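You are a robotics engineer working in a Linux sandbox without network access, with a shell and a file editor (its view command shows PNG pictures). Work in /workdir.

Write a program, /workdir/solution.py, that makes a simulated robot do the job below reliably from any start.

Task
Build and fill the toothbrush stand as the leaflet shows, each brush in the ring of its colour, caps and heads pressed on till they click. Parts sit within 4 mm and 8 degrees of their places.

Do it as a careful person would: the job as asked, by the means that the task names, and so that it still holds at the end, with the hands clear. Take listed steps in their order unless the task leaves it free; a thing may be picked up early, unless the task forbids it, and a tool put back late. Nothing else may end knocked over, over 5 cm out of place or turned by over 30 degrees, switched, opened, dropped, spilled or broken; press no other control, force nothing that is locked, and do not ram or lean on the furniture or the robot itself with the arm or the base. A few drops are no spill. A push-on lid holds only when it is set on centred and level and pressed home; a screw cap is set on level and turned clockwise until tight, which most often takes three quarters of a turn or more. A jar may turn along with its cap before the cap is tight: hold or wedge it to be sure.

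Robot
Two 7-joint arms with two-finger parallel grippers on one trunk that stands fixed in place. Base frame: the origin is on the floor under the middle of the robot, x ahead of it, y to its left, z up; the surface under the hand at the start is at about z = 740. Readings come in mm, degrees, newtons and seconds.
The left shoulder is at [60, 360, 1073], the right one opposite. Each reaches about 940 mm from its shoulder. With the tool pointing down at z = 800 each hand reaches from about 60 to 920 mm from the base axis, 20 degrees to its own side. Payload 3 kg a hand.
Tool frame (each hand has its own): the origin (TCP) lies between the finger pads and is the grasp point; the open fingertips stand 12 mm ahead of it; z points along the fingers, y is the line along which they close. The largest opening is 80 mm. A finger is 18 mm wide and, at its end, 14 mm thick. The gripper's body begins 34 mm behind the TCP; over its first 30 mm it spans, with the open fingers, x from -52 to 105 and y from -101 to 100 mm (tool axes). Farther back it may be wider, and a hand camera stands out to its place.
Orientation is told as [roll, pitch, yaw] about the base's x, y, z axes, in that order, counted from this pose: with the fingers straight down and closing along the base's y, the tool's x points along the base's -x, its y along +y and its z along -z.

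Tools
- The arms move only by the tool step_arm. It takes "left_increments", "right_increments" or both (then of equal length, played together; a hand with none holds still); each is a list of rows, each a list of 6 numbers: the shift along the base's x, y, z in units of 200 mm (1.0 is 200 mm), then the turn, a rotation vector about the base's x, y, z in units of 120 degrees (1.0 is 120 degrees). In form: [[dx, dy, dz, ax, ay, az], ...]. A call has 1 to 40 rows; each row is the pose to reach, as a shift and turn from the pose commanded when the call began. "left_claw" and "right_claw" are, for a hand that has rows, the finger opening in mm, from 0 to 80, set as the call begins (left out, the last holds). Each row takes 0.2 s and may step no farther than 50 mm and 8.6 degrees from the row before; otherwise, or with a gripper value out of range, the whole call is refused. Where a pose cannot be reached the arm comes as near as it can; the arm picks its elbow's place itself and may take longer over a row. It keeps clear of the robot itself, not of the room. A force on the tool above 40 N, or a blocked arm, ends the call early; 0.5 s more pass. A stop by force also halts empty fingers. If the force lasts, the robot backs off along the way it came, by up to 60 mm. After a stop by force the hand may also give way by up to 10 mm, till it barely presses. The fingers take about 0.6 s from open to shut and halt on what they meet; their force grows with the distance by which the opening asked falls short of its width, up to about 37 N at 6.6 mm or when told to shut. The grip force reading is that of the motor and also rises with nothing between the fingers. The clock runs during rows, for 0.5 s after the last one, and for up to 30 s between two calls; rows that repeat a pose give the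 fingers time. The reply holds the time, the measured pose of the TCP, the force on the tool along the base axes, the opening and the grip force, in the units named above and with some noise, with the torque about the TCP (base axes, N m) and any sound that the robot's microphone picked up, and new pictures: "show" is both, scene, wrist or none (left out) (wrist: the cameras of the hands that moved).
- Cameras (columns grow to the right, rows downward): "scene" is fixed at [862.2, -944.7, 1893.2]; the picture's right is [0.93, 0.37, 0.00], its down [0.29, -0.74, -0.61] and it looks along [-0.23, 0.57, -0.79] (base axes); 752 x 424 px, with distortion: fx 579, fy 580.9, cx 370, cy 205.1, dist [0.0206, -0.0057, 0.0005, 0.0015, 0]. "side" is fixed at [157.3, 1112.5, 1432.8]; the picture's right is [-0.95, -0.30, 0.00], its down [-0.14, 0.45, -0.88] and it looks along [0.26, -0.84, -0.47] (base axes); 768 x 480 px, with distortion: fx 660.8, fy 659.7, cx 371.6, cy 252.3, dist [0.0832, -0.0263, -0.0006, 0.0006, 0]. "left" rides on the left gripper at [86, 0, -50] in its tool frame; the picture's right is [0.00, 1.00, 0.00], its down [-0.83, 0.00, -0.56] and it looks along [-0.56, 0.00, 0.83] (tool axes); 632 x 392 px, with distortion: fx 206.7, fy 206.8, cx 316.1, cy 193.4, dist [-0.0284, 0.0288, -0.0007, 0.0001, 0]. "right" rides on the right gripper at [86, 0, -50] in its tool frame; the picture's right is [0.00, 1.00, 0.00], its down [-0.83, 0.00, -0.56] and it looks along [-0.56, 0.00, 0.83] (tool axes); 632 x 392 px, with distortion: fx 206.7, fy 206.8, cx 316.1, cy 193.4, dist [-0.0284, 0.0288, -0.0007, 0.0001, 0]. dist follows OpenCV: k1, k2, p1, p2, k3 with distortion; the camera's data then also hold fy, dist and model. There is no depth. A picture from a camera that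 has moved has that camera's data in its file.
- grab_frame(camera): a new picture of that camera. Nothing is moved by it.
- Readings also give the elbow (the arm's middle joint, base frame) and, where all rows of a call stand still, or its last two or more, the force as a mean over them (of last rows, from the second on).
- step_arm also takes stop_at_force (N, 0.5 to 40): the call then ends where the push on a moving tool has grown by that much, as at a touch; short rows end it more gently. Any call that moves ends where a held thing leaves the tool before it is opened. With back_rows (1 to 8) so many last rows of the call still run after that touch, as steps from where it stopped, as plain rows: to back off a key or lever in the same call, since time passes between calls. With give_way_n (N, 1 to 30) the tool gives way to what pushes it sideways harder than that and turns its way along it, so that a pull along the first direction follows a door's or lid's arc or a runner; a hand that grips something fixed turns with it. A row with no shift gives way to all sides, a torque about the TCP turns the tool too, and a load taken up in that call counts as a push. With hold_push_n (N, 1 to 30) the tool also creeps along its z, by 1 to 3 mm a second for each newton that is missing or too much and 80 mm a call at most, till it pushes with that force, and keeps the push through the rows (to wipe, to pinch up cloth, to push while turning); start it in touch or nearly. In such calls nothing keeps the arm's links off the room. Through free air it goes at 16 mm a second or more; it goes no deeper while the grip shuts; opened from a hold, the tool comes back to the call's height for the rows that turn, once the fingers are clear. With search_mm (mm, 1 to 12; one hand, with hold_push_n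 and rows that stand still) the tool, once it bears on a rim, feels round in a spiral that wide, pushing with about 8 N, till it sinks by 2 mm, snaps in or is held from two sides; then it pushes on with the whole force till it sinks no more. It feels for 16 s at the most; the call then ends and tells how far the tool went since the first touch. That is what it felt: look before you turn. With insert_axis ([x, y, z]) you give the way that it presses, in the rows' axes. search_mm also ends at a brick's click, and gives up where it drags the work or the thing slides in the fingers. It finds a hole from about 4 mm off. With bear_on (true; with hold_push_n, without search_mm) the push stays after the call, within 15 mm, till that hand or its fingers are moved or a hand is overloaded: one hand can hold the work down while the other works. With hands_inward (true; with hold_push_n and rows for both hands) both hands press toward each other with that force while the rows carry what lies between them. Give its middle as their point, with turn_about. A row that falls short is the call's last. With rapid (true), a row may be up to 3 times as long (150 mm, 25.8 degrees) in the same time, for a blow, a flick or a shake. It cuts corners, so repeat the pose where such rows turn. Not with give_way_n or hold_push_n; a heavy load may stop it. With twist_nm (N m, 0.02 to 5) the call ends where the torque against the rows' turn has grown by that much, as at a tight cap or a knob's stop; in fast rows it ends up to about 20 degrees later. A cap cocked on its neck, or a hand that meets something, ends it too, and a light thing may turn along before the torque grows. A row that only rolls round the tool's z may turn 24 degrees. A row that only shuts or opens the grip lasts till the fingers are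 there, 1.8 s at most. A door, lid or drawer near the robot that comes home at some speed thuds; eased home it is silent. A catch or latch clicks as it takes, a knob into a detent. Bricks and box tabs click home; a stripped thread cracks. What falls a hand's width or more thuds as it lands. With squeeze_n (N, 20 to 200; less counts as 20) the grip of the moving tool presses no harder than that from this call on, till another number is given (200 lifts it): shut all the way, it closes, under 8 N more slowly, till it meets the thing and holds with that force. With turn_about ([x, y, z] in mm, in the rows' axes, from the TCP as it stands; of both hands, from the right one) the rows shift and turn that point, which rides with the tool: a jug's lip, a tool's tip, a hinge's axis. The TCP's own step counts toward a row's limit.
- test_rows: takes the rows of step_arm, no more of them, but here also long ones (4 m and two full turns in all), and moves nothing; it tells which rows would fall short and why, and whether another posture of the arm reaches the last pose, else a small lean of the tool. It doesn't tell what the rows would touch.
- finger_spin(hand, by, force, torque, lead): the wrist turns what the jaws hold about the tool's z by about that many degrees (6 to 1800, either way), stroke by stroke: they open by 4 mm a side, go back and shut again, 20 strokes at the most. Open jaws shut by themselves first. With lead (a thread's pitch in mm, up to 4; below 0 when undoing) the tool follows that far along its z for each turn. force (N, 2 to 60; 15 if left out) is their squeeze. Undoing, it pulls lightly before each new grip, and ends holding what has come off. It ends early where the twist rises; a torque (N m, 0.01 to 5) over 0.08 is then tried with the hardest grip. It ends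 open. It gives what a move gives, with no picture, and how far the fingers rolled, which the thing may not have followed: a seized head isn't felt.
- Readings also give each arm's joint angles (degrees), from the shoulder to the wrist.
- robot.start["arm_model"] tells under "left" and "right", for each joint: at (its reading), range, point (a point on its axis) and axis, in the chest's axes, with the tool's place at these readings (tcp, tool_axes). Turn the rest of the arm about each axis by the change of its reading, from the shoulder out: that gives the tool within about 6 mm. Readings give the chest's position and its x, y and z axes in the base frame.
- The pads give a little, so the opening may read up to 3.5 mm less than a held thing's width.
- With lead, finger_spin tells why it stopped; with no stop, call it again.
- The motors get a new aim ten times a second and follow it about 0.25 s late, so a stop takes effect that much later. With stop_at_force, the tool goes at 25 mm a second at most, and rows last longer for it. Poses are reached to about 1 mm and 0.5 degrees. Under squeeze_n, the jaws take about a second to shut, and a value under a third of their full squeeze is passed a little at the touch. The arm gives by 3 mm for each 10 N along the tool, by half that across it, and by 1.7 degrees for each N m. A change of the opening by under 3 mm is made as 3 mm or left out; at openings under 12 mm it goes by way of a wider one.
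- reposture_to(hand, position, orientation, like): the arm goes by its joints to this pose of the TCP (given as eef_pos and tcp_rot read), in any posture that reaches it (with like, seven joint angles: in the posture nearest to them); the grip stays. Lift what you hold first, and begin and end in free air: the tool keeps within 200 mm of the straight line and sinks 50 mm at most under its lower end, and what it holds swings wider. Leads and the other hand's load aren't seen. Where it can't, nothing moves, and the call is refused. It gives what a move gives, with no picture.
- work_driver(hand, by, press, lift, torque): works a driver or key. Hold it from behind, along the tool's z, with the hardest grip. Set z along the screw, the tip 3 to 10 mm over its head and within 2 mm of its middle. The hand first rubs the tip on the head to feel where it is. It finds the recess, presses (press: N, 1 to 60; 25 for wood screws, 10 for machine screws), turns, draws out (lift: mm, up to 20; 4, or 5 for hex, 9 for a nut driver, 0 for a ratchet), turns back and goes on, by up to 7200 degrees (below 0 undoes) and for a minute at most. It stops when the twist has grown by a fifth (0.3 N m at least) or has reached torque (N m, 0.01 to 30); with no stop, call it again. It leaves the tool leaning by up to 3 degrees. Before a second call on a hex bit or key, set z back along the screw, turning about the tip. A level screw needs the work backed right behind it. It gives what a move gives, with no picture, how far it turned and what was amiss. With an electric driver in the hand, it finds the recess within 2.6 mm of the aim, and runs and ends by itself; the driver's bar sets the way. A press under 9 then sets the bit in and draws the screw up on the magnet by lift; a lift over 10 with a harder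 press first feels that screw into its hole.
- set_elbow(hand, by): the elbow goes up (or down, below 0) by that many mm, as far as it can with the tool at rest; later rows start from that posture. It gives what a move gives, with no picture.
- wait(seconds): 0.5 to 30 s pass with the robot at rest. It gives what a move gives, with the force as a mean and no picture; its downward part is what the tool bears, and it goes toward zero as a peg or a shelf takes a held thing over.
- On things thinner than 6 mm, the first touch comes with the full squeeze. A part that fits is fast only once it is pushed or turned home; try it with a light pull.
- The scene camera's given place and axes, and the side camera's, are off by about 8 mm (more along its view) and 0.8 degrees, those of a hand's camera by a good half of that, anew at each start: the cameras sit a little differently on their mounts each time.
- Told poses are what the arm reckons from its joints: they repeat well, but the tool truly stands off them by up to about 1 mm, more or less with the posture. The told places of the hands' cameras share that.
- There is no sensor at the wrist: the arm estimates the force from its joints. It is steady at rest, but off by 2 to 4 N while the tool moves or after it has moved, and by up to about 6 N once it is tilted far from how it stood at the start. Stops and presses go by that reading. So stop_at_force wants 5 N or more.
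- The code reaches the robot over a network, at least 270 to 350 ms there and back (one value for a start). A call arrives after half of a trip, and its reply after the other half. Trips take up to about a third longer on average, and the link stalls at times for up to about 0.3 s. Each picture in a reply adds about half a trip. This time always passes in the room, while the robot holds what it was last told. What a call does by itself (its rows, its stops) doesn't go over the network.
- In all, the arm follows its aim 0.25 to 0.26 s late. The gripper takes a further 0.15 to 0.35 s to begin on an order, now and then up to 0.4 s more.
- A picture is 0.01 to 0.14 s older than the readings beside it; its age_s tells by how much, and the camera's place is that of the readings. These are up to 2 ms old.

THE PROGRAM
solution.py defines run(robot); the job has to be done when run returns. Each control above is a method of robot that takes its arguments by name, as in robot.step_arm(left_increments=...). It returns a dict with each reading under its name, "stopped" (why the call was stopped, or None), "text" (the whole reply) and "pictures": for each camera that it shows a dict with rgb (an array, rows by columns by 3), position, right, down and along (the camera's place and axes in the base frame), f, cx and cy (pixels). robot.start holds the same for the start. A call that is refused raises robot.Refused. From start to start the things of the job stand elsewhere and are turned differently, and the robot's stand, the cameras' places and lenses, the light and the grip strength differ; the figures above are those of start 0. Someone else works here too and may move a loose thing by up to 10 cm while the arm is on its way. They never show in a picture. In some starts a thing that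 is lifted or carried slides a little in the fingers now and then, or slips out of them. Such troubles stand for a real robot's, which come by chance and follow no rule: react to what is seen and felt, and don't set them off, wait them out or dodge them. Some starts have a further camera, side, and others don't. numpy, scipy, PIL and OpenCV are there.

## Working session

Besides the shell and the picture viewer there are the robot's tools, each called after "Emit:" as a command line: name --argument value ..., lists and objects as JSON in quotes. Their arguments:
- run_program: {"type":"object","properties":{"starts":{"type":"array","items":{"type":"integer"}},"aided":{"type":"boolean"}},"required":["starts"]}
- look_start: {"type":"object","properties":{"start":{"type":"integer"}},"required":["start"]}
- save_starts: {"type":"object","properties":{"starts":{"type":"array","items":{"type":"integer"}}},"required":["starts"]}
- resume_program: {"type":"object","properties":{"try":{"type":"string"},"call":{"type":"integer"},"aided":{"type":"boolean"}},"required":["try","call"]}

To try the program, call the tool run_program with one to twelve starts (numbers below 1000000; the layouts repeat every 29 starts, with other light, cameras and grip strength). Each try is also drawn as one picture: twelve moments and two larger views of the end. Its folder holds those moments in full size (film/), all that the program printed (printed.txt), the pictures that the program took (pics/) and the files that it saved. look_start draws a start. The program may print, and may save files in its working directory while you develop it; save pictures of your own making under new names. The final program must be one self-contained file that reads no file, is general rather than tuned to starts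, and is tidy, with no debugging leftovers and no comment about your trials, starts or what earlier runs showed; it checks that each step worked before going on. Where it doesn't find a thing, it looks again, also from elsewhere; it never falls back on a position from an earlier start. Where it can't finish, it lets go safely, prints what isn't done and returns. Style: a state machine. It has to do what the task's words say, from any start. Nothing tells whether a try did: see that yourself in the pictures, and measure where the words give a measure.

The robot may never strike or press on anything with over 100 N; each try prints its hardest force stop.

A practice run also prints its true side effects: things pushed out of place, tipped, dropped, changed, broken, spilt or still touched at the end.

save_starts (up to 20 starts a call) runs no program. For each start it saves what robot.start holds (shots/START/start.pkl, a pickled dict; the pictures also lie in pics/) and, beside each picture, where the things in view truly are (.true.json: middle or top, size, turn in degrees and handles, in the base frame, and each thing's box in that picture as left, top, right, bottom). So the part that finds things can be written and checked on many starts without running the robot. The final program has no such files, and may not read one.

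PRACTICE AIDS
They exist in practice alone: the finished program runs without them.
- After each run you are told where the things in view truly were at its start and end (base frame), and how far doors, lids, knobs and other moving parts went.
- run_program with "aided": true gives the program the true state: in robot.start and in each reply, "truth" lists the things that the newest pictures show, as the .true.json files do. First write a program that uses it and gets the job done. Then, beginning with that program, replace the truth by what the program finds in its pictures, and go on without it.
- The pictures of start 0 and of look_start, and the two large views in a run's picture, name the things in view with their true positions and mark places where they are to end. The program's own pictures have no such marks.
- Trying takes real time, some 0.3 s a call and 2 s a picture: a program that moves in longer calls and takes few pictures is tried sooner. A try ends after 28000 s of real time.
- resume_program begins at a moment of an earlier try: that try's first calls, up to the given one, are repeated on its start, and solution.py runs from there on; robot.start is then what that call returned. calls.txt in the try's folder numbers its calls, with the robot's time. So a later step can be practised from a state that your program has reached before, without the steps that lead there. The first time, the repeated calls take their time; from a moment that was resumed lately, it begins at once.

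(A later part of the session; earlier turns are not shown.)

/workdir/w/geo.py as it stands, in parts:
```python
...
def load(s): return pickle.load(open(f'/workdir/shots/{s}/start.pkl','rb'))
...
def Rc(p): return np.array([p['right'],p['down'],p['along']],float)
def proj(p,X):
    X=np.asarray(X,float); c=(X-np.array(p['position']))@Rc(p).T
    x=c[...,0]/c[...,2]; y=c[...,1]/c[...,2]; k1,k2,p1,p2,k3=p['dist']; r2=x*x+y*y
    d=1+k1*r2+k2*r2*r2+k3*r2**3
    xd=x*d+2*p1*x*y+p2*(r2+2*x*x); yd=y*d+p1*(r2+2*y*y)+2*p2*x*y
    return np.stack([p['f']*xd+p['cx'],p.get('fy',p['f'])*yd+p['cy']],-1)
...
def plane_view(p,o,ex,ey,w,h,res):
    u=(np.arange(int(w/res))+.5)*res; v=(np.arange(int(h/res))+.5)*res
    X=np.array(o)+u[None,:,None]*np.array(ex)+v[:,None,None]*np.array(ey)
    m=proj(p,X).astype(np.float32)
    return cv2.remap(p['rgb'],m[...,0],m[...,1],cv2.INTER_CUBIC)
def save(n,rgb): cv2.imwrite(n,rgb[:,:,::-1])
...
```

```bash
cd /workdir/w; cat > ba0.py <<'E'
from geo import *
from scipy.spatial.transform import Rotation as Rot
from scipy.optimize import least_squares
import sys
R0=np.diag([-1.,1,-1])
def rpy(r,p,y): return Rot.from_euler('xyz',[r,p,y],degrees=True).as_matrix()@R0
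D=pickle.load(open('../runs/005_start8/D.pkl','rb'))
def corr(p,d):
    q=dict(p); R=Rc(p); q['position']=np.array(p['position'])+d[:3]@R
    R2=Rot.from_rotvec(d[3:],degrees=True).as_matrix().T@R
    q['right'],q['down'],q['along']=R2; return q
def circ(cx,cy,z,r,n=32):
    a=np.arange(n)*2*np.pi/n; N=np.c_[np.cos(a),np.sin(a),0*a]
    return np.array([cx,cy,z])+r*N,N
def rect(cx,cy,z,a,b,na,nb):
    P=[];N=[]
    for s in(-1,1):
        for t in np.linspace(-a,a,na+2)[1:-1]: P.append([cx+t,cy+s*b,z]);N.append([0,s,0])
        for t in np.linspace(-b,b,nb+2)[1:-1]: P.append([cx+s*a,cy+t,z]);N.append([s,0,0])
    return np.array(P,float),np.array(N,float)
names='zt hx1 hx2 hy hr sx sy sa sb dx dy dr tx tr bx by br bz a b'.split()
g0=np.array([760,26,78,38,13.5,122,38,6,23,-28,-38,16,28,12.5,96,-38,24,767,140,72.])
def model(g):
    G=dict(zip(names,g)); E=[]
    for x in(-G['hx2'],-G['hx1'],G['hx1'],G['hx2']): E.append(circ(x,G['hy'],G['zt'],G['hr'])+(0,))
    for x in(-G['sx'],G['sx']): E.append(rect(x,G['sy'],G['zt'],G['sa'],G['sb'],2,10)+(0,))
    E.append(circ(G['dx'],G['dy'],G['zt'],G['dr'])+(0,)); E.append(circ(G['tx'],G['dy'],G['zt'],G['tr'])+(0,))
    for x in(-G['bx'],G['bx']): E.append(circ(x,G['by'],G['bz'],G['br'])+(2,))
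    E.append(rect(0,0,G['zt'],G['a'],G['b'],40,20)+(1,))
    E.append(rect(0,0,740,G['a'],G['b'],40,20)+(3,))
    return np.vstack([e[0] for e in E]),np.vstack([e[1] for e in E]),np.concatenate([[e[2]]*len(e[0]) for e in E])
def world(P,N,b):
    R=Rot.from_euler('z',b[2],degrees=True).as_matrix(); return P@R.T+[b[0],b[1],0],N@R.T
def measure(p,P,N,kind,rng):
    o=np.array(p['position']); far=((P-o)*N).sum(1)>0
    ok=(kind==0)|((kind==1)&far)|((kind==2)&far)|((kind==3)&~far)
    T=np.cross([0,0,1],N); u=proj(p,P); t=proj(p,P+T*.1)-u; n=np.c_[t[:,1],-t[:,0]]; n/=np.linalg.norm(n,axis=1,keepdims=True)
    n*=np.sign(((proj(p,P+N*.1)-u)*n).sum(1))[:,None]
    ok&=(u[:,0]>8)&(u[:,0]<624)&(u[:,1]>8)&(u[:,1]<384)&(((P-o)@np.array(p['along']))>20)
    s=np.arange(-rng-1,rng+1.01,.5)
    m=(u[:,None]+s[None,:,None]*n[:,None]).astype(np.float32)
    im=cv2.GaussianBlur(p['rgb'].astype(np.float32),(0,0),0.7)
    pr=cv2.remap(im,m[...,0],m[...,1],cv2.INTER_CUBIC)
    W=np.array([[.5,.35,.15],[-1,0,1],[1,0,-1],[-1,0,1]])[kind]
    v=(pr*W[:,None]).sum(2); g=v[:,2:]-v[:,:-2]; s=s[1:-1]
    k=np.argmax(g[:,1:-1],1)+1; i=np.arange(len(k)); a,b,c=g[i,k-1],g[i,k],g[i,k+1]
    ok&=(b>=a)&(b>=c)&(b>4)
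    off=s[k]+.25*(a-c)/np.minimum(a-2*b+c,-1e-6)
    return ok,u+off[:,None]*n,n
if __name__=='__main__':
  for d in D[:3]+D[22:25]:
    R=rpy(*d['rot']); print(np.round(R.T@(d['pic']['position']-np.array(d['pos'])),2),np.round(R.T@d['pic']['along'],4),np.round(R.T@d['pic']['right'],4))
  V=[d for d in D if d['tag']=='base']
  x=np.r_[627,-29,-79,np.zeros(12),g0,np.zeros(3*len(V))]
  def cam(x,j):
    d=V[j]; q=corr(d['pic'],x[3:9] if d['hand']=='right' else x[9:15]); q['position']=q['position']+x[35+3*j:38+3*j]; return q
  for it,rng in enumerate([8,8,6,4,3,2,2]):
    P,N,kind=model(x[15:35]); P,N=world(P,N,x)
    M=[measure(cam(x,j),P,N,kind,rng) for j in range(len(V))]
    def res(x):
        P,N,kind=model(x[15:35]); P,N=world(P,N,x)
        r=np.concatenate([((proj(cam(x,j),P[ok])-u[ok])*n[ok]).sum(1) for j,(ok,u,n) in enumerate(M)])
        return np.r_[r,(x[15:35]-g0)*(10 if it<3 else .01),x[35:]*(10 if it<4 else .6)]
    s=least_squares(res,x,loss='soft_l1',f_scale=.3,max_nfev=12); x=s.x
    print(it,len(s.fun),np.median(abs(s.fun)),np.round(x[:15],2))
  print(dict(zip(names,np.round(x[15:35],2).tolist()))); print(np.round(x[35:].reshape(-1,3),2))
  pickle.dump(x,open('x8.pkl','wb'))
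E
time python3 ba0.py
```

```text
[ 87.7   -0.35 -50.3 ] [-0.5621 -0.0012  0.8271] [0.0011 1.     0.0021]
[ 87.98  -0.82 -50.12] [-5.631e-01 -3.000e-04  8.265e-01] [8.e-04 1.e+00 1.e-03]
[ 87.34  -0.78 -50.3 ] [-5.633e-01  1.000e-04  8.264e-01] [0.0017 1.     0.0011]
[ 86.97   0.75 -50.74] [-5.615e-01 -4.000e-04  8.275e-01] [0.0011 1.     0.0013]
[ 86.83   0.57 -50.88] [-0.5628 -0.0014  0.8265] [6.0e-04 1.0e+00 2.1e-03]
[ 86.96   0.57 -50.81] [-5.632e-01 -4.000e-04  8.264e-01] [0.0017 1.0001 0.0016]
0 8371 0.20431855192045234 [ 6.2714e+02 -2.9170e+01 -7.8750e+01  5.7000e-01  1.0100e+00 -2.5100e+00
 -1.8000e-01  5.7000e-01 -8.0000e-02  1.0300e+00 -7.0000e-02  4.5100e+00
 -9.0000e-02  2.7000e-01  1.8000e-01]
1 8383 0.12904852536551226 [ 6.2703e+02 -2.9260e+01 -7.8930e+01  8.4000e-01  8.0000e-02  2.6000e-01
 -1.2000e-01  5.1000e-01  8.0000e-02  1.4300e+00 -1.2000e+00  7.3200e+00
 -9.0000e-02  1.8000e-01  3.4000e-01]
2 8390 0.12044200602684921 [ 6.2704e+02 -2.9250e+01 -7.8940e+01  8.8000e-01  1.0000e-01  2.7000e-01
 -1.0000e-01  5.0000e-01  1.0000e-01  1.4400e+00 -1.2100e+00  7.3300e+00
 -9.0000e-02  1.8000e-01  3.6000e-01]
3 8340 0.11588943440900797 [ 6.2708e+02 -2.9290e+01 -7.8930e+01  8.4000e-01 -1.0000e-02  7.0000e-02
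 -1.0000e-01  5.0000e-01  8.0000e-02  1.4200e+00 -1.2500e+00  7.2400e+00
 -9.0000e-02  1.8000e-01  3.4000e-01]
4 8360 0.11125319750943208 [ 6.2706e+02 -2.9270e+01 -7.9040e+01  1.0800e+00 -1.5000e-01  7.5000e-01
 -8.0000e-02  4.5000e-01  1.8000e-01  1.6600e+00 -1.4600e+00  7.8300e+00
 -7.0000e-02  1.1000e-01  4.5000e-01]
5 8386 0.10888523719341481 [ 6.2706e+02 -2.9270e+01 -7.9060e+01  1.1200e+00 -1.2000e-01  6.9000e-01
 -8.0000e-02  4.4000e-01  2.0000e-01  1.6900e+00 -1.4700e+00  7.7900e+00
 -7.0000e-02  1.1000e-01  4.7000e-01]
6 8386 0.10989504269665194 [ 6.2706e+02 -2.9270e+01 -7.9060e+01  1.1100e+00 -1.5000e-01  6.9000e-01
 -8.0000e-02  4.5000e-01  2.0000e-01  1.7100e+00 -1.4800e+00  7.7800e+00
 -8.0000e-02  1.0000e-01  4.6000e-01]
{'zt': 754.22, 'hx1': 26.04, 'hx2': 78.1, 'hy': 40.06, 'hr': 13.5, 'sx': 122.17, 'sy': 39.82, 'sa': 5.92, 'sb': 22.77, 'dx': -28.08, 'dy': -36.07, 'dr': 15.97, 'tx': 27.98, 'tr': 12.43, 'bx': 96.09, 'by': -36.28, 'br': 22.98, 'bz': 760.45, 'a': 140.3, 'b': 72.29}
[[-0.01 -0.19  0.09]
 [ 1.2  -0.06 -0.27]
 [ 0.46 -0.21 -0.12]
 [ 0.26  0.11 -0.21]
 [ 2.04  0.17 -0.67]
 [-0.02 -0.23  0.33]
 [ 0.17 -1.09  0.22]
 [ 0.09 -0.25 -0.07]
 [ 0.69 -0.05 -0.12]
 [-0.14  0.39  0.  ]
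 [-0.68 -0.41 -0.17]
 [-0.62  0.04  0.06]
 [ 0.55  0.09 -0.09]
 [-0.32  0.33  0.39]
 [ 1.01  0.24 -0.22]
 [-0.36  0.16 -0.12]
 [-0.45  0.57 -0.19]
 [-0.56  0.02 -0.02]
 [-0.02  0.1   0.15]
 [-0.3  -0.56 -0.25]
 [-1.33  0.24 -0.33]]
real	0m10.959s
user	0m17.506s
sys	0m0.208s
```

```bash
cd /workdir/w; cat > ov0.py <<'E'
from ba0 import *
x=pickle.load(open('x8.pkl','rb')); V=[d for d in D if d['tag']=='base']
out=[]
for j in (0,10):
    d=V[j]; q=corr(d['pic'],x[3:9]); q['position']=q['position']+x[35+3*j:38+3*j]
    P,N,kind=model(x[15:35]); P,N=world(P,N,x)
    u=proj(q,P); S=4
    im=cv2.resize(q['rgb'],None,fx=S,fy=S,interpolation=cv2.INTER_CUBIC)
    for a in u: cv2.circle(im,(int((a[0]+.5)*S),int((a[1]+.5)*S)),1,(255,0,0),-1)
    c=u.mean(0).astype(int)*S; out.append(im[c[1]-330:c[1]+300,c[0]-650:c[0]+650])
save('a.png',np.vstack(out))
E
python3 ov0.py
```

```text
(no output)
```

View /workdir/w/a.png

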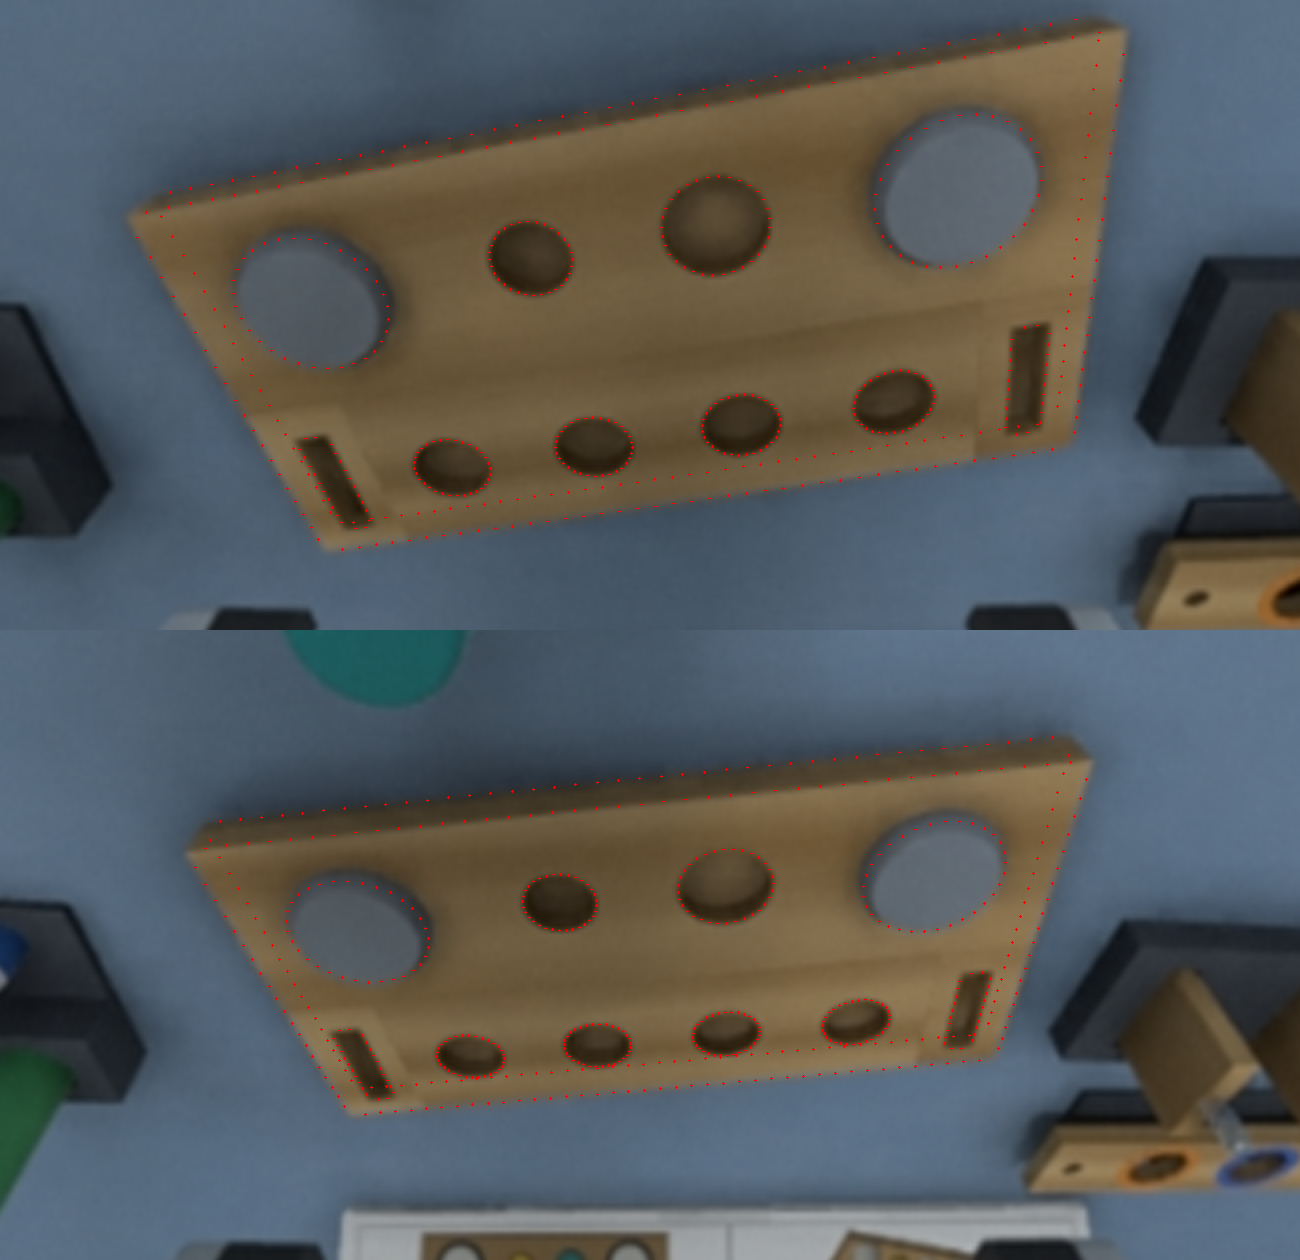

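```bash
cd /workdir/w; sed -i 's/return np.r_\[r,(x\[15:35\]-g0)\*(10 if it<3 else .01),/return np.r_[r,(x[32]-766.8)*100,(x[15:35]-g0)*(10 if it<3 else .01),/; s/ok=(kind==0)|((kind==1)&far)|((kind==2)&far)|((kind==3)&~far)/ok=(kind==0)|((kind==1)\&far)|((kind==2)\&far)/; s/g0=np.array(.*/g0=np.array([760.5,26,78,40,13.5,122,40,6,23,-28,-36,16,28,12.5,96,-36,23,766.8,140,72.])/' ba0.py; sed -i '1a np.set_printoptions(suppress=True,linewidth=200)' ba0.py; python3 ba0.py | tail -24 | head -4; cat > prof.py <<'E'
from ba0 import *
x=pickle.load(open('x8.pkl','rb'))
def cam(d): return corr(d['pic'],x[3:9] if d['hand']=='right' else x[9:15])
def side(p,c,w,z0,z1,S=6,nrm=None):
    o=np.array(p['position']); d=np.array([c[0]-o[0],c[1]-o[1],0]); d/=np.linalg.norm(d)
    if nrm is not None: d=np.array(nrm,float)
    ex=np.array([d[1],-d[0],0])
    im=plane_view(p,np.array([c[0],c[1],z1])-ex*w/2,ex,[0,0,-1],w,z1-z0,1/S)
    im=np.clip(im*1.4,0,255).astype(np.uint8)
    for z in range(int(z0//10+1)*10,int(z1),10):
        cv2.line(im,(0,int((z1-z)*S)),(12,int((z1-z)*S)),(255,255,0),1); cv2.putText(im,str(z),(14,int((z1-z)*S)+4),0,.4,(255,255,0),1)
    for u in range(-int(w/2//5)*5,int(w/2),5): cv2.line(im,(int((u+w/2)*S),0),(int((u+w/2)*S),14 if u%10==0 else 7),(255,255,0),1)
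    return im
if __name__=='__main__':
    T=lambda t:[cam(d) for d in D if d['tag']==t]
    save('a.png',np.hstack([side(T('rack')[0],(685.6,-312),50,735,885),side(T('rack')[0],(634.6,-311),40,735,885),side(T('rack')[3],(685.6,-312),50,735,885),side(T('timer')[1],(719,-559),50,735,885),side(T('disp')[1],(472,-92),50,735,885),side(T('cup')[0],(504,389),70,735,885)]))
E
python3 prof.py
```

```text
5 8007 0.10518907333798153 [627.24 -29.22 -79.04   1.07   2.78  -5.28  -0.08   0.46   0.18   1.53   1.57   1.89  -0.08   0.11   0.44]
6 8007 0.10762014349665924 [627.24 -29.22 -79.03   1.04   2.81  -5.27  -0.08   0.47   0.17   1.53   1.57   1.9   -0.08   0.11   0.43]
{'zt': 760.53, 'hx1': 26.08, 'hx2': 78.22, 'hy': 40.16, 'hr': 13.52, 'sx': 122.35, 'sy': 39.92, 'sa': 5.93, 'sb': 22.82, 'dx': -28.11, 'dy': -36.07, 'dr': 15.99, 'tx': 28.04, 'tr': 12.45, 'bx': 96.23, 'by': -36.28, 'br': 23.01, 'bz': 766.8, 'a': 140.52, 'b': 72.43}
[[ 0.98 -0.15  0.11]
```

View /workdir/w/a.png

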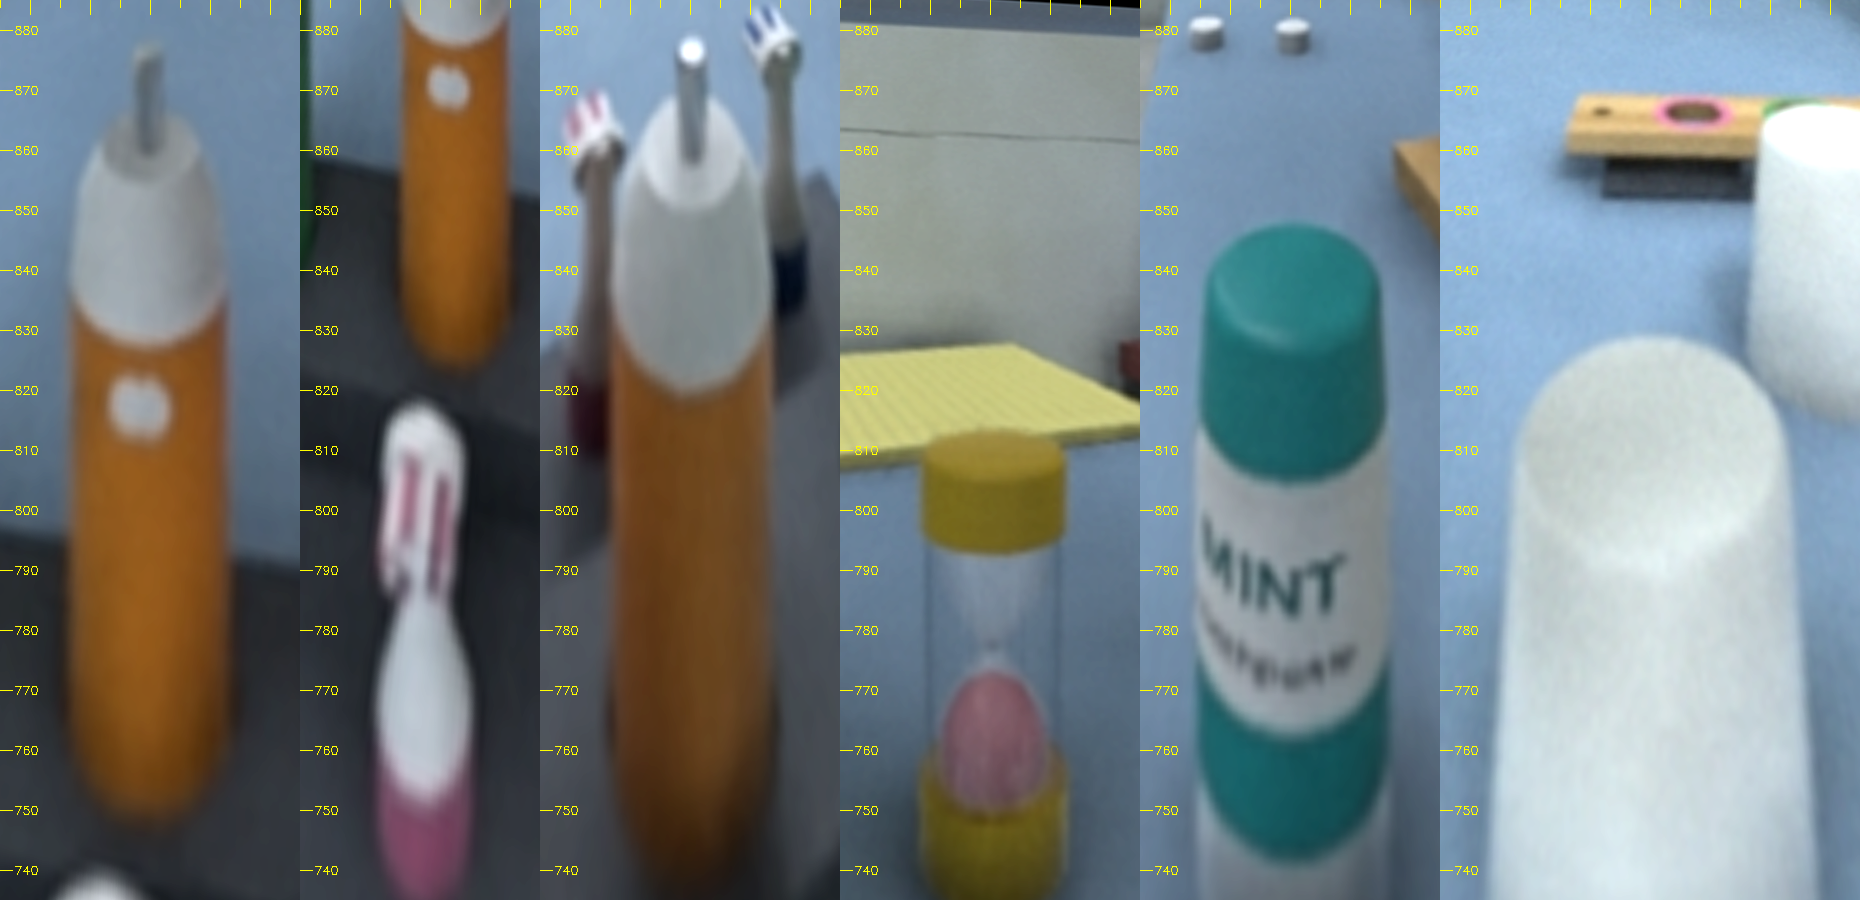

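```bash
cd /workdir/w; cat > p2.py <<'E'
from prof import *
T=lambda t:[cam(d) for d in D if d['tag']==t]
B=T('boards')
a=np.hstack([side(B[0],(639,238),50,735,835,nrm=(1,0,0)),side(B[1],(639,243),70,735,835,nrm=(0,-1,0)),side(T('caps')[0],(500,238),50,720,820),side(T('caps')[1],(449,247),50,720,820)])
yaw=np.radians(-88); ex=np.array([np.cos(yaw),np.sin(yaw),0]); ey=np.array([-np.sin(yaw),np.cos(yaw),0])
b=plane_view(T('shelf')[0],np.array([738,311,767])-ex*150+ey*50,ex,-ey,300,100,300/1320)
save('a.png',np.vstack([a,np.clip(b*1.3,0,255).astype(np.uint8)[:,:1320]]))
# finger crops
o=[]
for s in (0,1,2,3):
    P=load(s)['pictures']
    o.append(np.hstack([P['left']['rgb'][240:,70:570],P['right']['rgb'][240:,70:570]]))
save('b.png',cv2.resize(np.vstack(o),None,fx=1.6,fy=1.6,interpolation=cv2.INTER_CUBIC))
E
python3 p2.py
```

```text
(no output)
```

View /workdir/w/a.png

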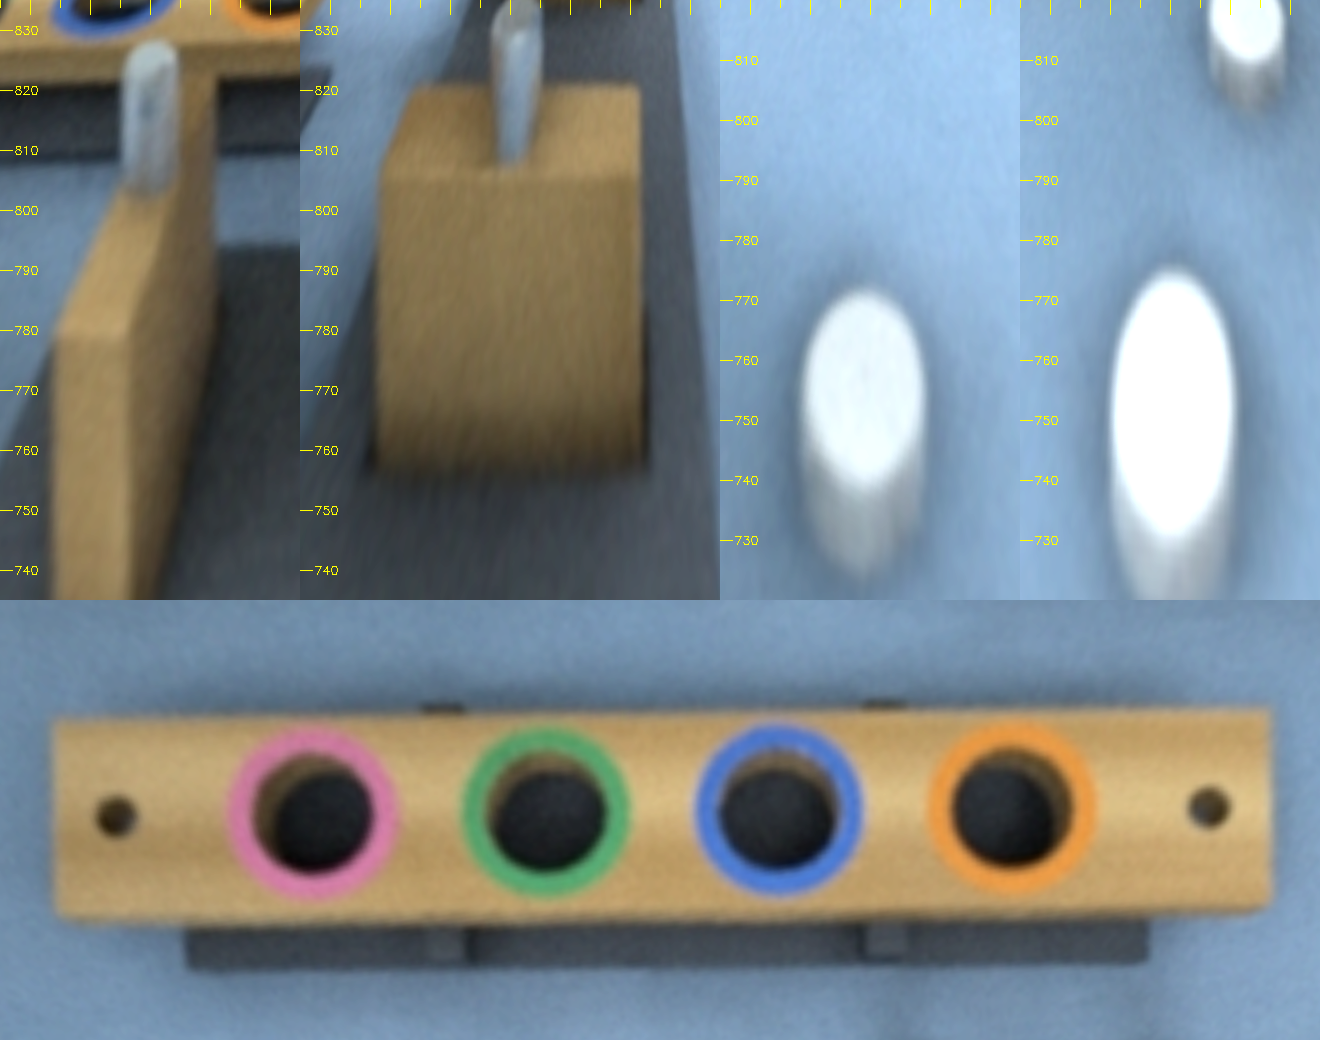

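View /workdir/w/b.png

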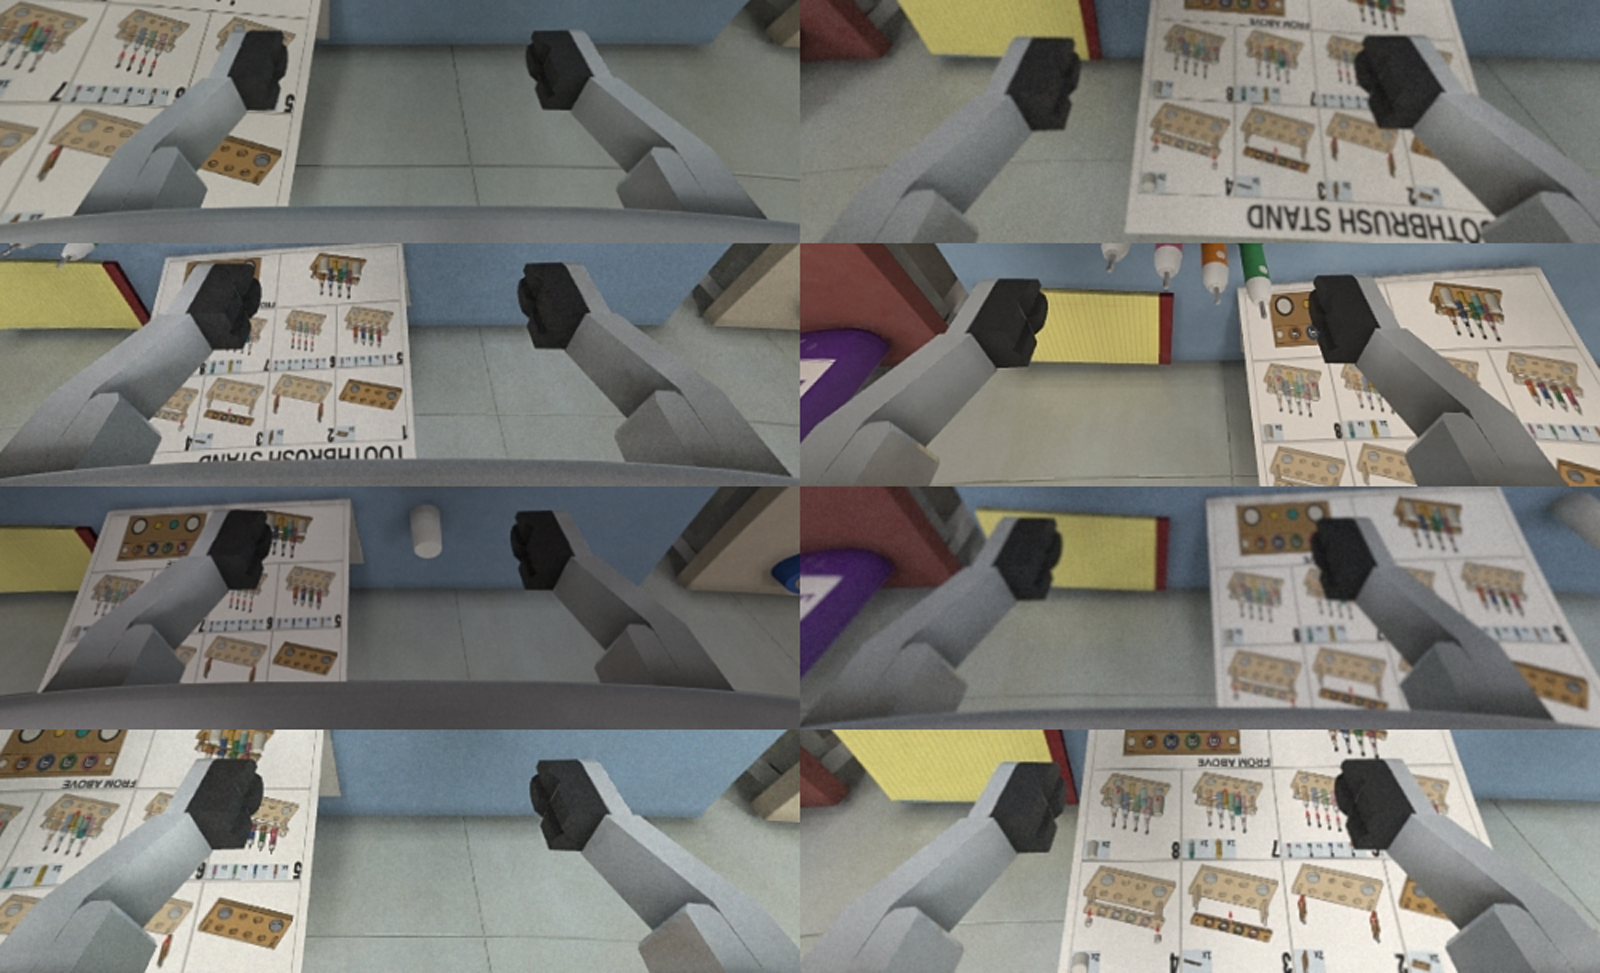

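```bash
cd /workdir; cat > w/exp_head.py <<'E'
import numpy as np, cv2, pickle, time
from scipy.spatial.transform import Rotation as Rot
R0=np.diag([-1.,1,-1])
def rpy(r,p,y): return Rot.from_euler('xyz',[r,p,y],degrees=True).as_matrix()@R0
def Rz(a): return Rot.from_euler('z',a,degrees=True).as_matrix()
CAMP=np.array([86.,0,-50]); 
class X:
    def __init__(s,robot):
        s.r=robot; s.last=robot.start; s.n=0; s.D=[]
        s.cmd={h:s.meas(h) for h in('left','right')}
    def meas(s,h): return np.array(s.last[h+'_eef_pos'],float), rpy(*s.last[h+'_tcp_rot'])
    def go(s,h,p=None,R=None,claw=None,step=45,show='none',hold=0,tag=None,full=False,**kw):
        p0,Ra=s.cmd[h]; p=p0 if p is None else np.array(p,float); R=Ra if R is None else R
        rv=Rot.from_matrix(R@Ra.T).as_rotvec(degrees=True); d=p-p0
        n=int(max(1,np.ceil(np.linalg.norm(d)/step),np.ceil(np.linalg.norm(rv)/8.4)))
        rows=[list(np.r_[d*k/n/200,rv*k/n/120]) for k in range(1,n+1)]
        rows+=[rows[-1]]*hold
        a={h+'_increments':[[float(v) for v in r] for r in rows]}
        if claw is not None: a[h+'_claw']=claw
        if tag and show=='none': show='wrist'
        s.last=r=s.r.step_arm(show=show,**a,**kw)
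        s.cmd[h]=(p,R)
        m=s.meas(h); e=Rot.from_matrix(m[1]@R.T).as_rotvec(degrees=True)
        print(tag or 'go',h[0],np.round(p,1),'err',np.round(m[0]-p,2),np.round(e,2),'F',r[h+'_wrist_force'],'w',r[h+'_width'],r[h+'_grasp_force'],'t',r['t'],kw or '')
        ex={k:v for k,v in r.items() if not k.startswith(('left_','right_','chest')) and k not in('t','text','truth','pictures') and v is not None}
        if ex: print('    ',ex)
        if full: print(r['text'])
        if r['stopped'] or np.linalg.norm(m[0]-p)>2.5 or np.linalg.norm(e)>1.2 or 'hold_push_n' in kw: s.cmd[h]=(m[0],R if np.linalg.norm(e)<1 else m[1])
        if tag: s.keep(tag,h,r['pictures'][h])
        return r
    def keep(s,tag,h,pic):
        r=s.last
        s.D.append(dict(tag=tag,hand=h,pic=pic,pos=r[h+'_eef_pos'],rot=r[h+'_tcp_rot'],q=r[h+'_joint angles'],w=r[h+'_width'],all={k:v for k,v in r.items() if k not in('pictures','text')}))
    def snap(s,c,tag):
        r=s.r.grab_frame(camera=c); s.keep(tag,c,r['pictures'][c]); return r
    def dump(s): pickle.dump(s.D,open('D.pkl','wb'))
    def view(x,h,c,dist,yaw,pitch,tag,roll=0):
        R=Rz(yaw)@rpy(roll,pitch,0)
        al=R@np.array([-0.56,0,0.828])
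        return x.go(h,np.array(c,float)-al*dist-R@CAMP,R,hold=1,tag=tag)
E
cat w/exp_head.py > solution.py; cat >> solution.py <<'E'
def run(robot):
    x=X(robot)
    try: job(x,robot)
    finally: x.dump()
def job(x,robot):
    B=np.array([627.1,-29.2,0]); by=-79.03
    W=lambda u,v,z: B+Rz(by)@[u,v,z]
    def tr(name):
        r=robot.grab_frame(camera='scene'); print('   TRUE',[(t['name'],t['centre'],t['yaw'],t['tilt'],t['foot_top_z']) for t in r['truth'] if name in t['name']])
    x.go('right',[450,-500,1050],rpy(0,0,0))
    h='left'
    x.go(h,W(0,0,900),rpy(0,0,by+90),claw=0,hold=3,tag='closed')
    for u,v in[(0,0),(-96,-36),(0,-110)]:
        x.go(h,W(u,v,800)); x.go(h,W(u,v,745),step=4,stop_at_force=5,full=(u==0 and v==0))
        r=robot.wait(seconds=0.6); print(r[h+'_eef_pos'],r[h+'_wrist_force'])
        x.go(h,W(u,v,800))
    x.go(h,W(0,0,900),claw=40,hold=3,tag='w40')
    # boards
    for y0,u,off in[(178,122,0),(238,-122,1.8)]:
        x.go(h,[639,y0,900],rpy(0,0,0),claw=35)
        x.go(h,[639,y0,794],hold=1,tag='preb')
        x.go(h,claw=0,hold=4,tag='gripb')
        x.go(h,[639,y0,880],hold=1,tag='liftb')
        x.go(h,W(u,40,880),rpy(0,0,by+90))
        x.go(h,W(u+off,40,794+13+8),hold=1,tag='hoverb')
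        if off: x.go(h,hold=1,hold_push_n=10,search_mm=4,tag='srchb',full=True)
        else: x.go(h,W(u,40,785),step=3,stop_at_force=6,tag='insb')
        x.go(h,claw=35,hold=3); x.go(h,W(u,40,900),tag='afterb'); tr('board')
    # shelf
    x.go(h,[738,311,900],rpy(0,0,-88),claw=70)
    x.go(h,[738,311,768],hold=1,tag='pres')
    x.go(h,claw=0,hold=4,tag='grips')
    x.go(h,[738,311,900],hold=1,tag='lifts')
    x.go(h,W(0,40,900),rpy(0,0,by))
    x.go(h,W(0,40,845),hold=1,tag='hovers')
    x.go(h,W(0,40,800),step=3,stop_at_force=6,tag='inss')
    x.go(h,hold=1,hold_push_n=10,search_mm=4,tag='srchs',full=True)
    x.go(h,claw=70,hold=3); x.go(h,W(0,40,900),tag='afters'); tr('shelf');tr('board')
    for c,u in[((500,238),122),((449,247),-122)]:
        x.go(h,[*c,900],rpy(0,0,90-180),claw=40)
        x.go(h,[*c,755],hold=1,tag='prec')
        x.go(h,claw=0,hold=4,tag='gripc')
        x.go(h,[*c,900],hold=1,tag='liftc')
        x.go(h,W(u,40,900),rpy(0,0,by+90))
        x.go(h,W(u,40,848),hold=1,tag='hoverc')
        x.go(h,hold=1,hold_push_n=25,search_mm=4,tag='srchc',full=True)
        x.go(h,claw=40,hold=3); x.go(h,W(u,40,900),tag='afterc'); tr('cap')
    x.go(h,[450,500,1050],rpy(0,0,0))
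    h='right'
    K=lambda u,v,z: np.array([660,-336.5,0])+Rz(-90.7)@[u,v,z]
    for ru,u in[(25,-78),(-75,-26),(75,26),(-25,78)]:
        x.go(h,K(ru,25.5,1000),rpy(0,0,-0.7),claw=40)
        x.go(h,K(ru,25.5,844),hold=1,tag='preh')
        x.go(h,claw=0,hold=4,tag='griph')
        x.go(h,K(ru,25.5,1000),hold=1,tag='lifth')
        x.go(h,W(u,40,1000),rpy(0,0,by+90))
        x.go(h,W(u,40,925),hold=1,tag='hoverh')
        x.go(h,W(u,40,835),step=5,stop_at_force=6,tag='insh')
        x.go(h,hold=1,hold_push_n=10,search_mm=4,tag='srchh')
        x.go(h,claw=40,hold=3); x.go(h,W(u,40,1000),tag='afterh'); tr('handle')
    for ru,u in[(-25,-78),(75,-26),(-75,26),(25,78)]:
        x.go(h,K(ru,-25.5,980),rpy(0,0,-0.7),claw=35)
        x.go(h,K(ru,-25.5,780),hold=1,tag='pree')
        x.go(h,claw=0,hold=4,tag='gripe')
        x.go(h,K(ru,-25.5,980),hold=1,tag='lifte')
        x.go(h,W(u,40,980),rpy(0,0,by+90))
        x.go(h,W(u,40,918),hold=1,tag='hovere')
        x.go(h,hold=1,hold_push_n=25,search_mm=4,tag='srche')
        x.go(h,claw=35,hold=3); x.go(h,W(u,40,1000),tag='aftere'); tr('head')
    for c,u,z in[((719,-559),28,802),((472,-92),-28,828)]:
        x.go(h,[*c,1000],rpy(0,0,0),claw=45)
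        x.go(h,[*c,z],hold=1,tag='pret')
        x.go(h,claw=0,hold=4,tag='gript')
        x.go(h,[*c,1030],hold=1,tag='liftt')
        x.go(h,W(u,-36,1030),rpy(0,0,by+90))
        x.go(h,W(u,-36,z+25),hold=1,tag='hovert')
        x.go(h,hold=1,hold_push_n=10,search_mm=4,tag='srcht')
        x.go(h,claw=45,hold=3); x.go(h,W(u,-36,1000),tag='aftert'); tr('t')
    x.go(h,[450,-500,1050],rpy(0,0,0))
    h='left'
    for c,u in[((620,341),96),((504,389),-96)]:
        x.go(h,[*c,1000],rpy(0,0,0),claw=66)
        x.go(h,[*c,802],hold=1,tag='preu')
        x.go(h,claw=0,hold=4,tag='gripu',squeeze_n=20)
        x.go(h,[*c,1030],hold=1,tag='liftu')
        x.go(h,W(u,-36,1030),rpy(0,0,by+90))
        x.go(h,W(u,-36,802+33),hold=1,tag='hoveru')
        x.go(h,hold=1,hold_push_n=10,search_mm=4,tag='srchu')
        x.go(h,claw=60,hold=3); x.go(h,W(u,-36,1000),tag='afteru'); tr('cup')
    x.go(h,[450,500,1050],rpy(0,0,0))
E
```

```text
(no output)
```

Emit:
run_program --starts '[8]' --aided true

```text
start 8: the program ran to its end; ended at 618 s after 194 calls; force stops 0; side effects: none; picture: runs/006_start8/film.png
truly, at the start (base frame, mm): bamboo base middle [627.0, -29.0, 753.0], turned -79.0 degrees; side board middle [639.0, 238.0, 784.0], turned -90.0 degrees; rinsing cup middle [620.0, 341.0, 775.0], turned 160.0 degrees; side board middle [639.0, 178.0, 784.0], turned -90.0 degrees; rinsing cup middle [504.0, 389.0, 775.0], turned 153.0 degrees; brush shelf middle [738.0, 311.0, 762.0], turned -88.0 degrees; pink brush handle middle [685.0, -362.0, 810.0], turned -91.0 degrees; green brush handle middle [686.0, -262.0, 810.0], turned -91.0 degrees; blue brush handle middle [685.0, -412.0, 810.0], turned -91.0 degrees; orange brush handle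 middle [686.0, -312.0, 810.0], turned -91.0 degrees; toothpaste dispenser middle [472.0, -92.0, 789.0], turned -21.0 degrees; sand timer middle [719.0, -559.0, 774.0], turned -91.0 degrees; pin cap middle [500.0, 238.0, 747.0], turned 22.0 degrees; pin cap middle [449.0, 247.0, 747.0], turned 84.0 degrees; pink brush head middle [635.0, -311.0, 778.0], turned -91.0 degrees; green brush head middle [634.0, -411.0, 778.0], turned -91.0 degrees
truly, at the end (base frame, mm): bamboo base middle [627.0, -29.0, 753.0], turned -79.0 degrees; side board middle [643.0, 99.0, 787.0], turned -79.0 degrees; rinsing cup middle [610.0, -130.0, 793.0], turned 175.0 degrees; side board middle [689.0, -141.0, 787.0], turned -79.0 degrees; rinsing cup middle [573.0, 58.0, 793.0], turned 161.0 degrees; brush shelf middle [666.0, -22.0, 811.0], turned -80.0 degrees; pink brush handle middle [652.0, 56.0, 812.0], turned -77.0 degrees; green brush handle middle [661.0, 5.0, 812.0], turned -77.0 degrees; blue brush handle middle [672.0, -47.0, 812.0], turned -77.0 degrees; orange brush handle middle [681.0, -98.0, 812.0], turned -77.0 degrees; toothpaste dispenser middle [587.0, -9.0, 797.0], turned -10.0 degrees; sand timer middle [597.0, -63.0, 782.0], turned -79.0 degrees; pin cap middle [689.0, -141.0, 823.0], turned 123.0 degrees; pin cap middle [644.0, 99.0, 824.0], turned -172.0 degrees; pink brush head middle [650.0, 56.0, 892.0], turned -79.0 degrees; green brush head middle [768.0, 41.0, 747.0], turned -90.0 degrees
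 0.  ] F [0.3, 0.3, -0.7] w 60.2 0.0 t 571.7 
     {"left joints allow a turn about the tool's z of": [280.0, -80.0]}
afteru l [ 610.  -130.3 1000. ] err [-3.93 -0.6  -5.2 ] [0.38 0.77 0.  ] F [1.2, 0.6, -1.3] w 60.2 0.1 t 573.5 
     {"left joints allow a turn about the tool's z of": [280.0, -70.0]}
   TRUE [('rinsing cup', [610.0, -130.0, 793.0], 175.0, 0, [758.0, 828.0]), ('rinsing cup', [504.0, 389.0, 775.0], 153.0, 0, [740.0, 810.0])]
go l [ 504.  389. 1000.] err [ 0.4 -1.1  0.5] [ 0.6  0.9 -0.1] F [1.4, 0.8, -1.8] w 66.2 0.1 t 578.1 
     {"left joints allow a turn about the tool's z of": [210.0, -120.0]}
preu l [504. 389. 802.] err [-0.7 -0.4 -0.3] [ 0.6  0.9 -0.2] F [-0.3, -0.3, -0.9] w 66.2 0.0 t 581.0 
     {"left joints allow a turn about the tool's z of": [250.0, -170.0]}
gripu l [504. 389. 802.] err [-0.6 -0.4 -0.2] [ 0.6  0.9 -0.2] F [-0.2, -0.3, -0.7] w 46.0 17.5 t 584.0 {'squeeze_n': 20}
     {"left joints allow a turn about the tool's z of": [250.0, -170.0]}
liftu l [ 504.  389. 1030.] err [-0.7 -0.2  0. ] [ 0.6  0.9 -0.1] F [0.2, -0.4, -1.2] w 46.0 17.7 t 586.4 
     {"left joints allow a turn about the tool's z of": [250.0, -120.0]}
go l [ 573.5   58.2 1030. ] err [-0.99 -0.7  -0.2 ] [ 0.57  0.72 -0.07] F [0.3, 0.5, -0.8] w 46.0 17.6 t 589.0 
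     {"left joints allow a turn about the tool's z of": [280.0, -70.0]}
hoveru l [573.5  58.2 835. ] err [-0.69 -0.1  -0.5 ] [ 0.28  0.66 -0.07] F [-0.3, 0.7, -2.0] w 46.0 17.4 t 591.0 
     {"left joints allow a turn about the tool's z of": [290.0, -110.0]}
srchu l [573.5  58.2 835. ] err [  0.31  -0.4  -19.2 ] [0.12 0.43 0.83] F [2.2, 2.5, 7.0] w 46.2 18.0 t 609.4 {'hold_push_n': 10, 'search_mm': 4}
     {"left joints allow a turn about the tool's z of": [290.0, -110.0], 'the left tool went since the first touch': [0.6, -0.2, -3.8]}
go l [573.8  57.8 815.8] err [-0.1  0.  -0.1] [0.12 0.43 0.83] F [0.0, -0.5, 0.2] w 60.2 0.0 t 612.0 
     {"left joints allow a turn about the tool's z of": [290.0, -110.0]}
afteru l [ 573.5   58.2 1000. ] err [-2.89 -1.2  -3.7 ] [0.12 0.94 0.83] F [-0.8, -0.8, 0.1] w 60.2 0.0 t 613.9 
     {"left joints allow a turn about the tool's z of": [260.0, -70.0]}
   TRUE [('rinsing cup', [610.0, -130.0, 793.0], 175.0, 0, [758.0, 828.0]), ('rinsing cup', [573.0, 58.0, 793.0], 161.0, 0, [758.0, 828.0])]
go l [ 450.  500. 1050.] err [ 1.4 -1.1 -0.1] [ 0.3 -0.2 -0.1] F [-0.5, -0.3, 0.8] w 60.2 0.0 t 618.3 
     {"left joints allow a turn about the tool's z of": [230.0, -140.0]}
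```

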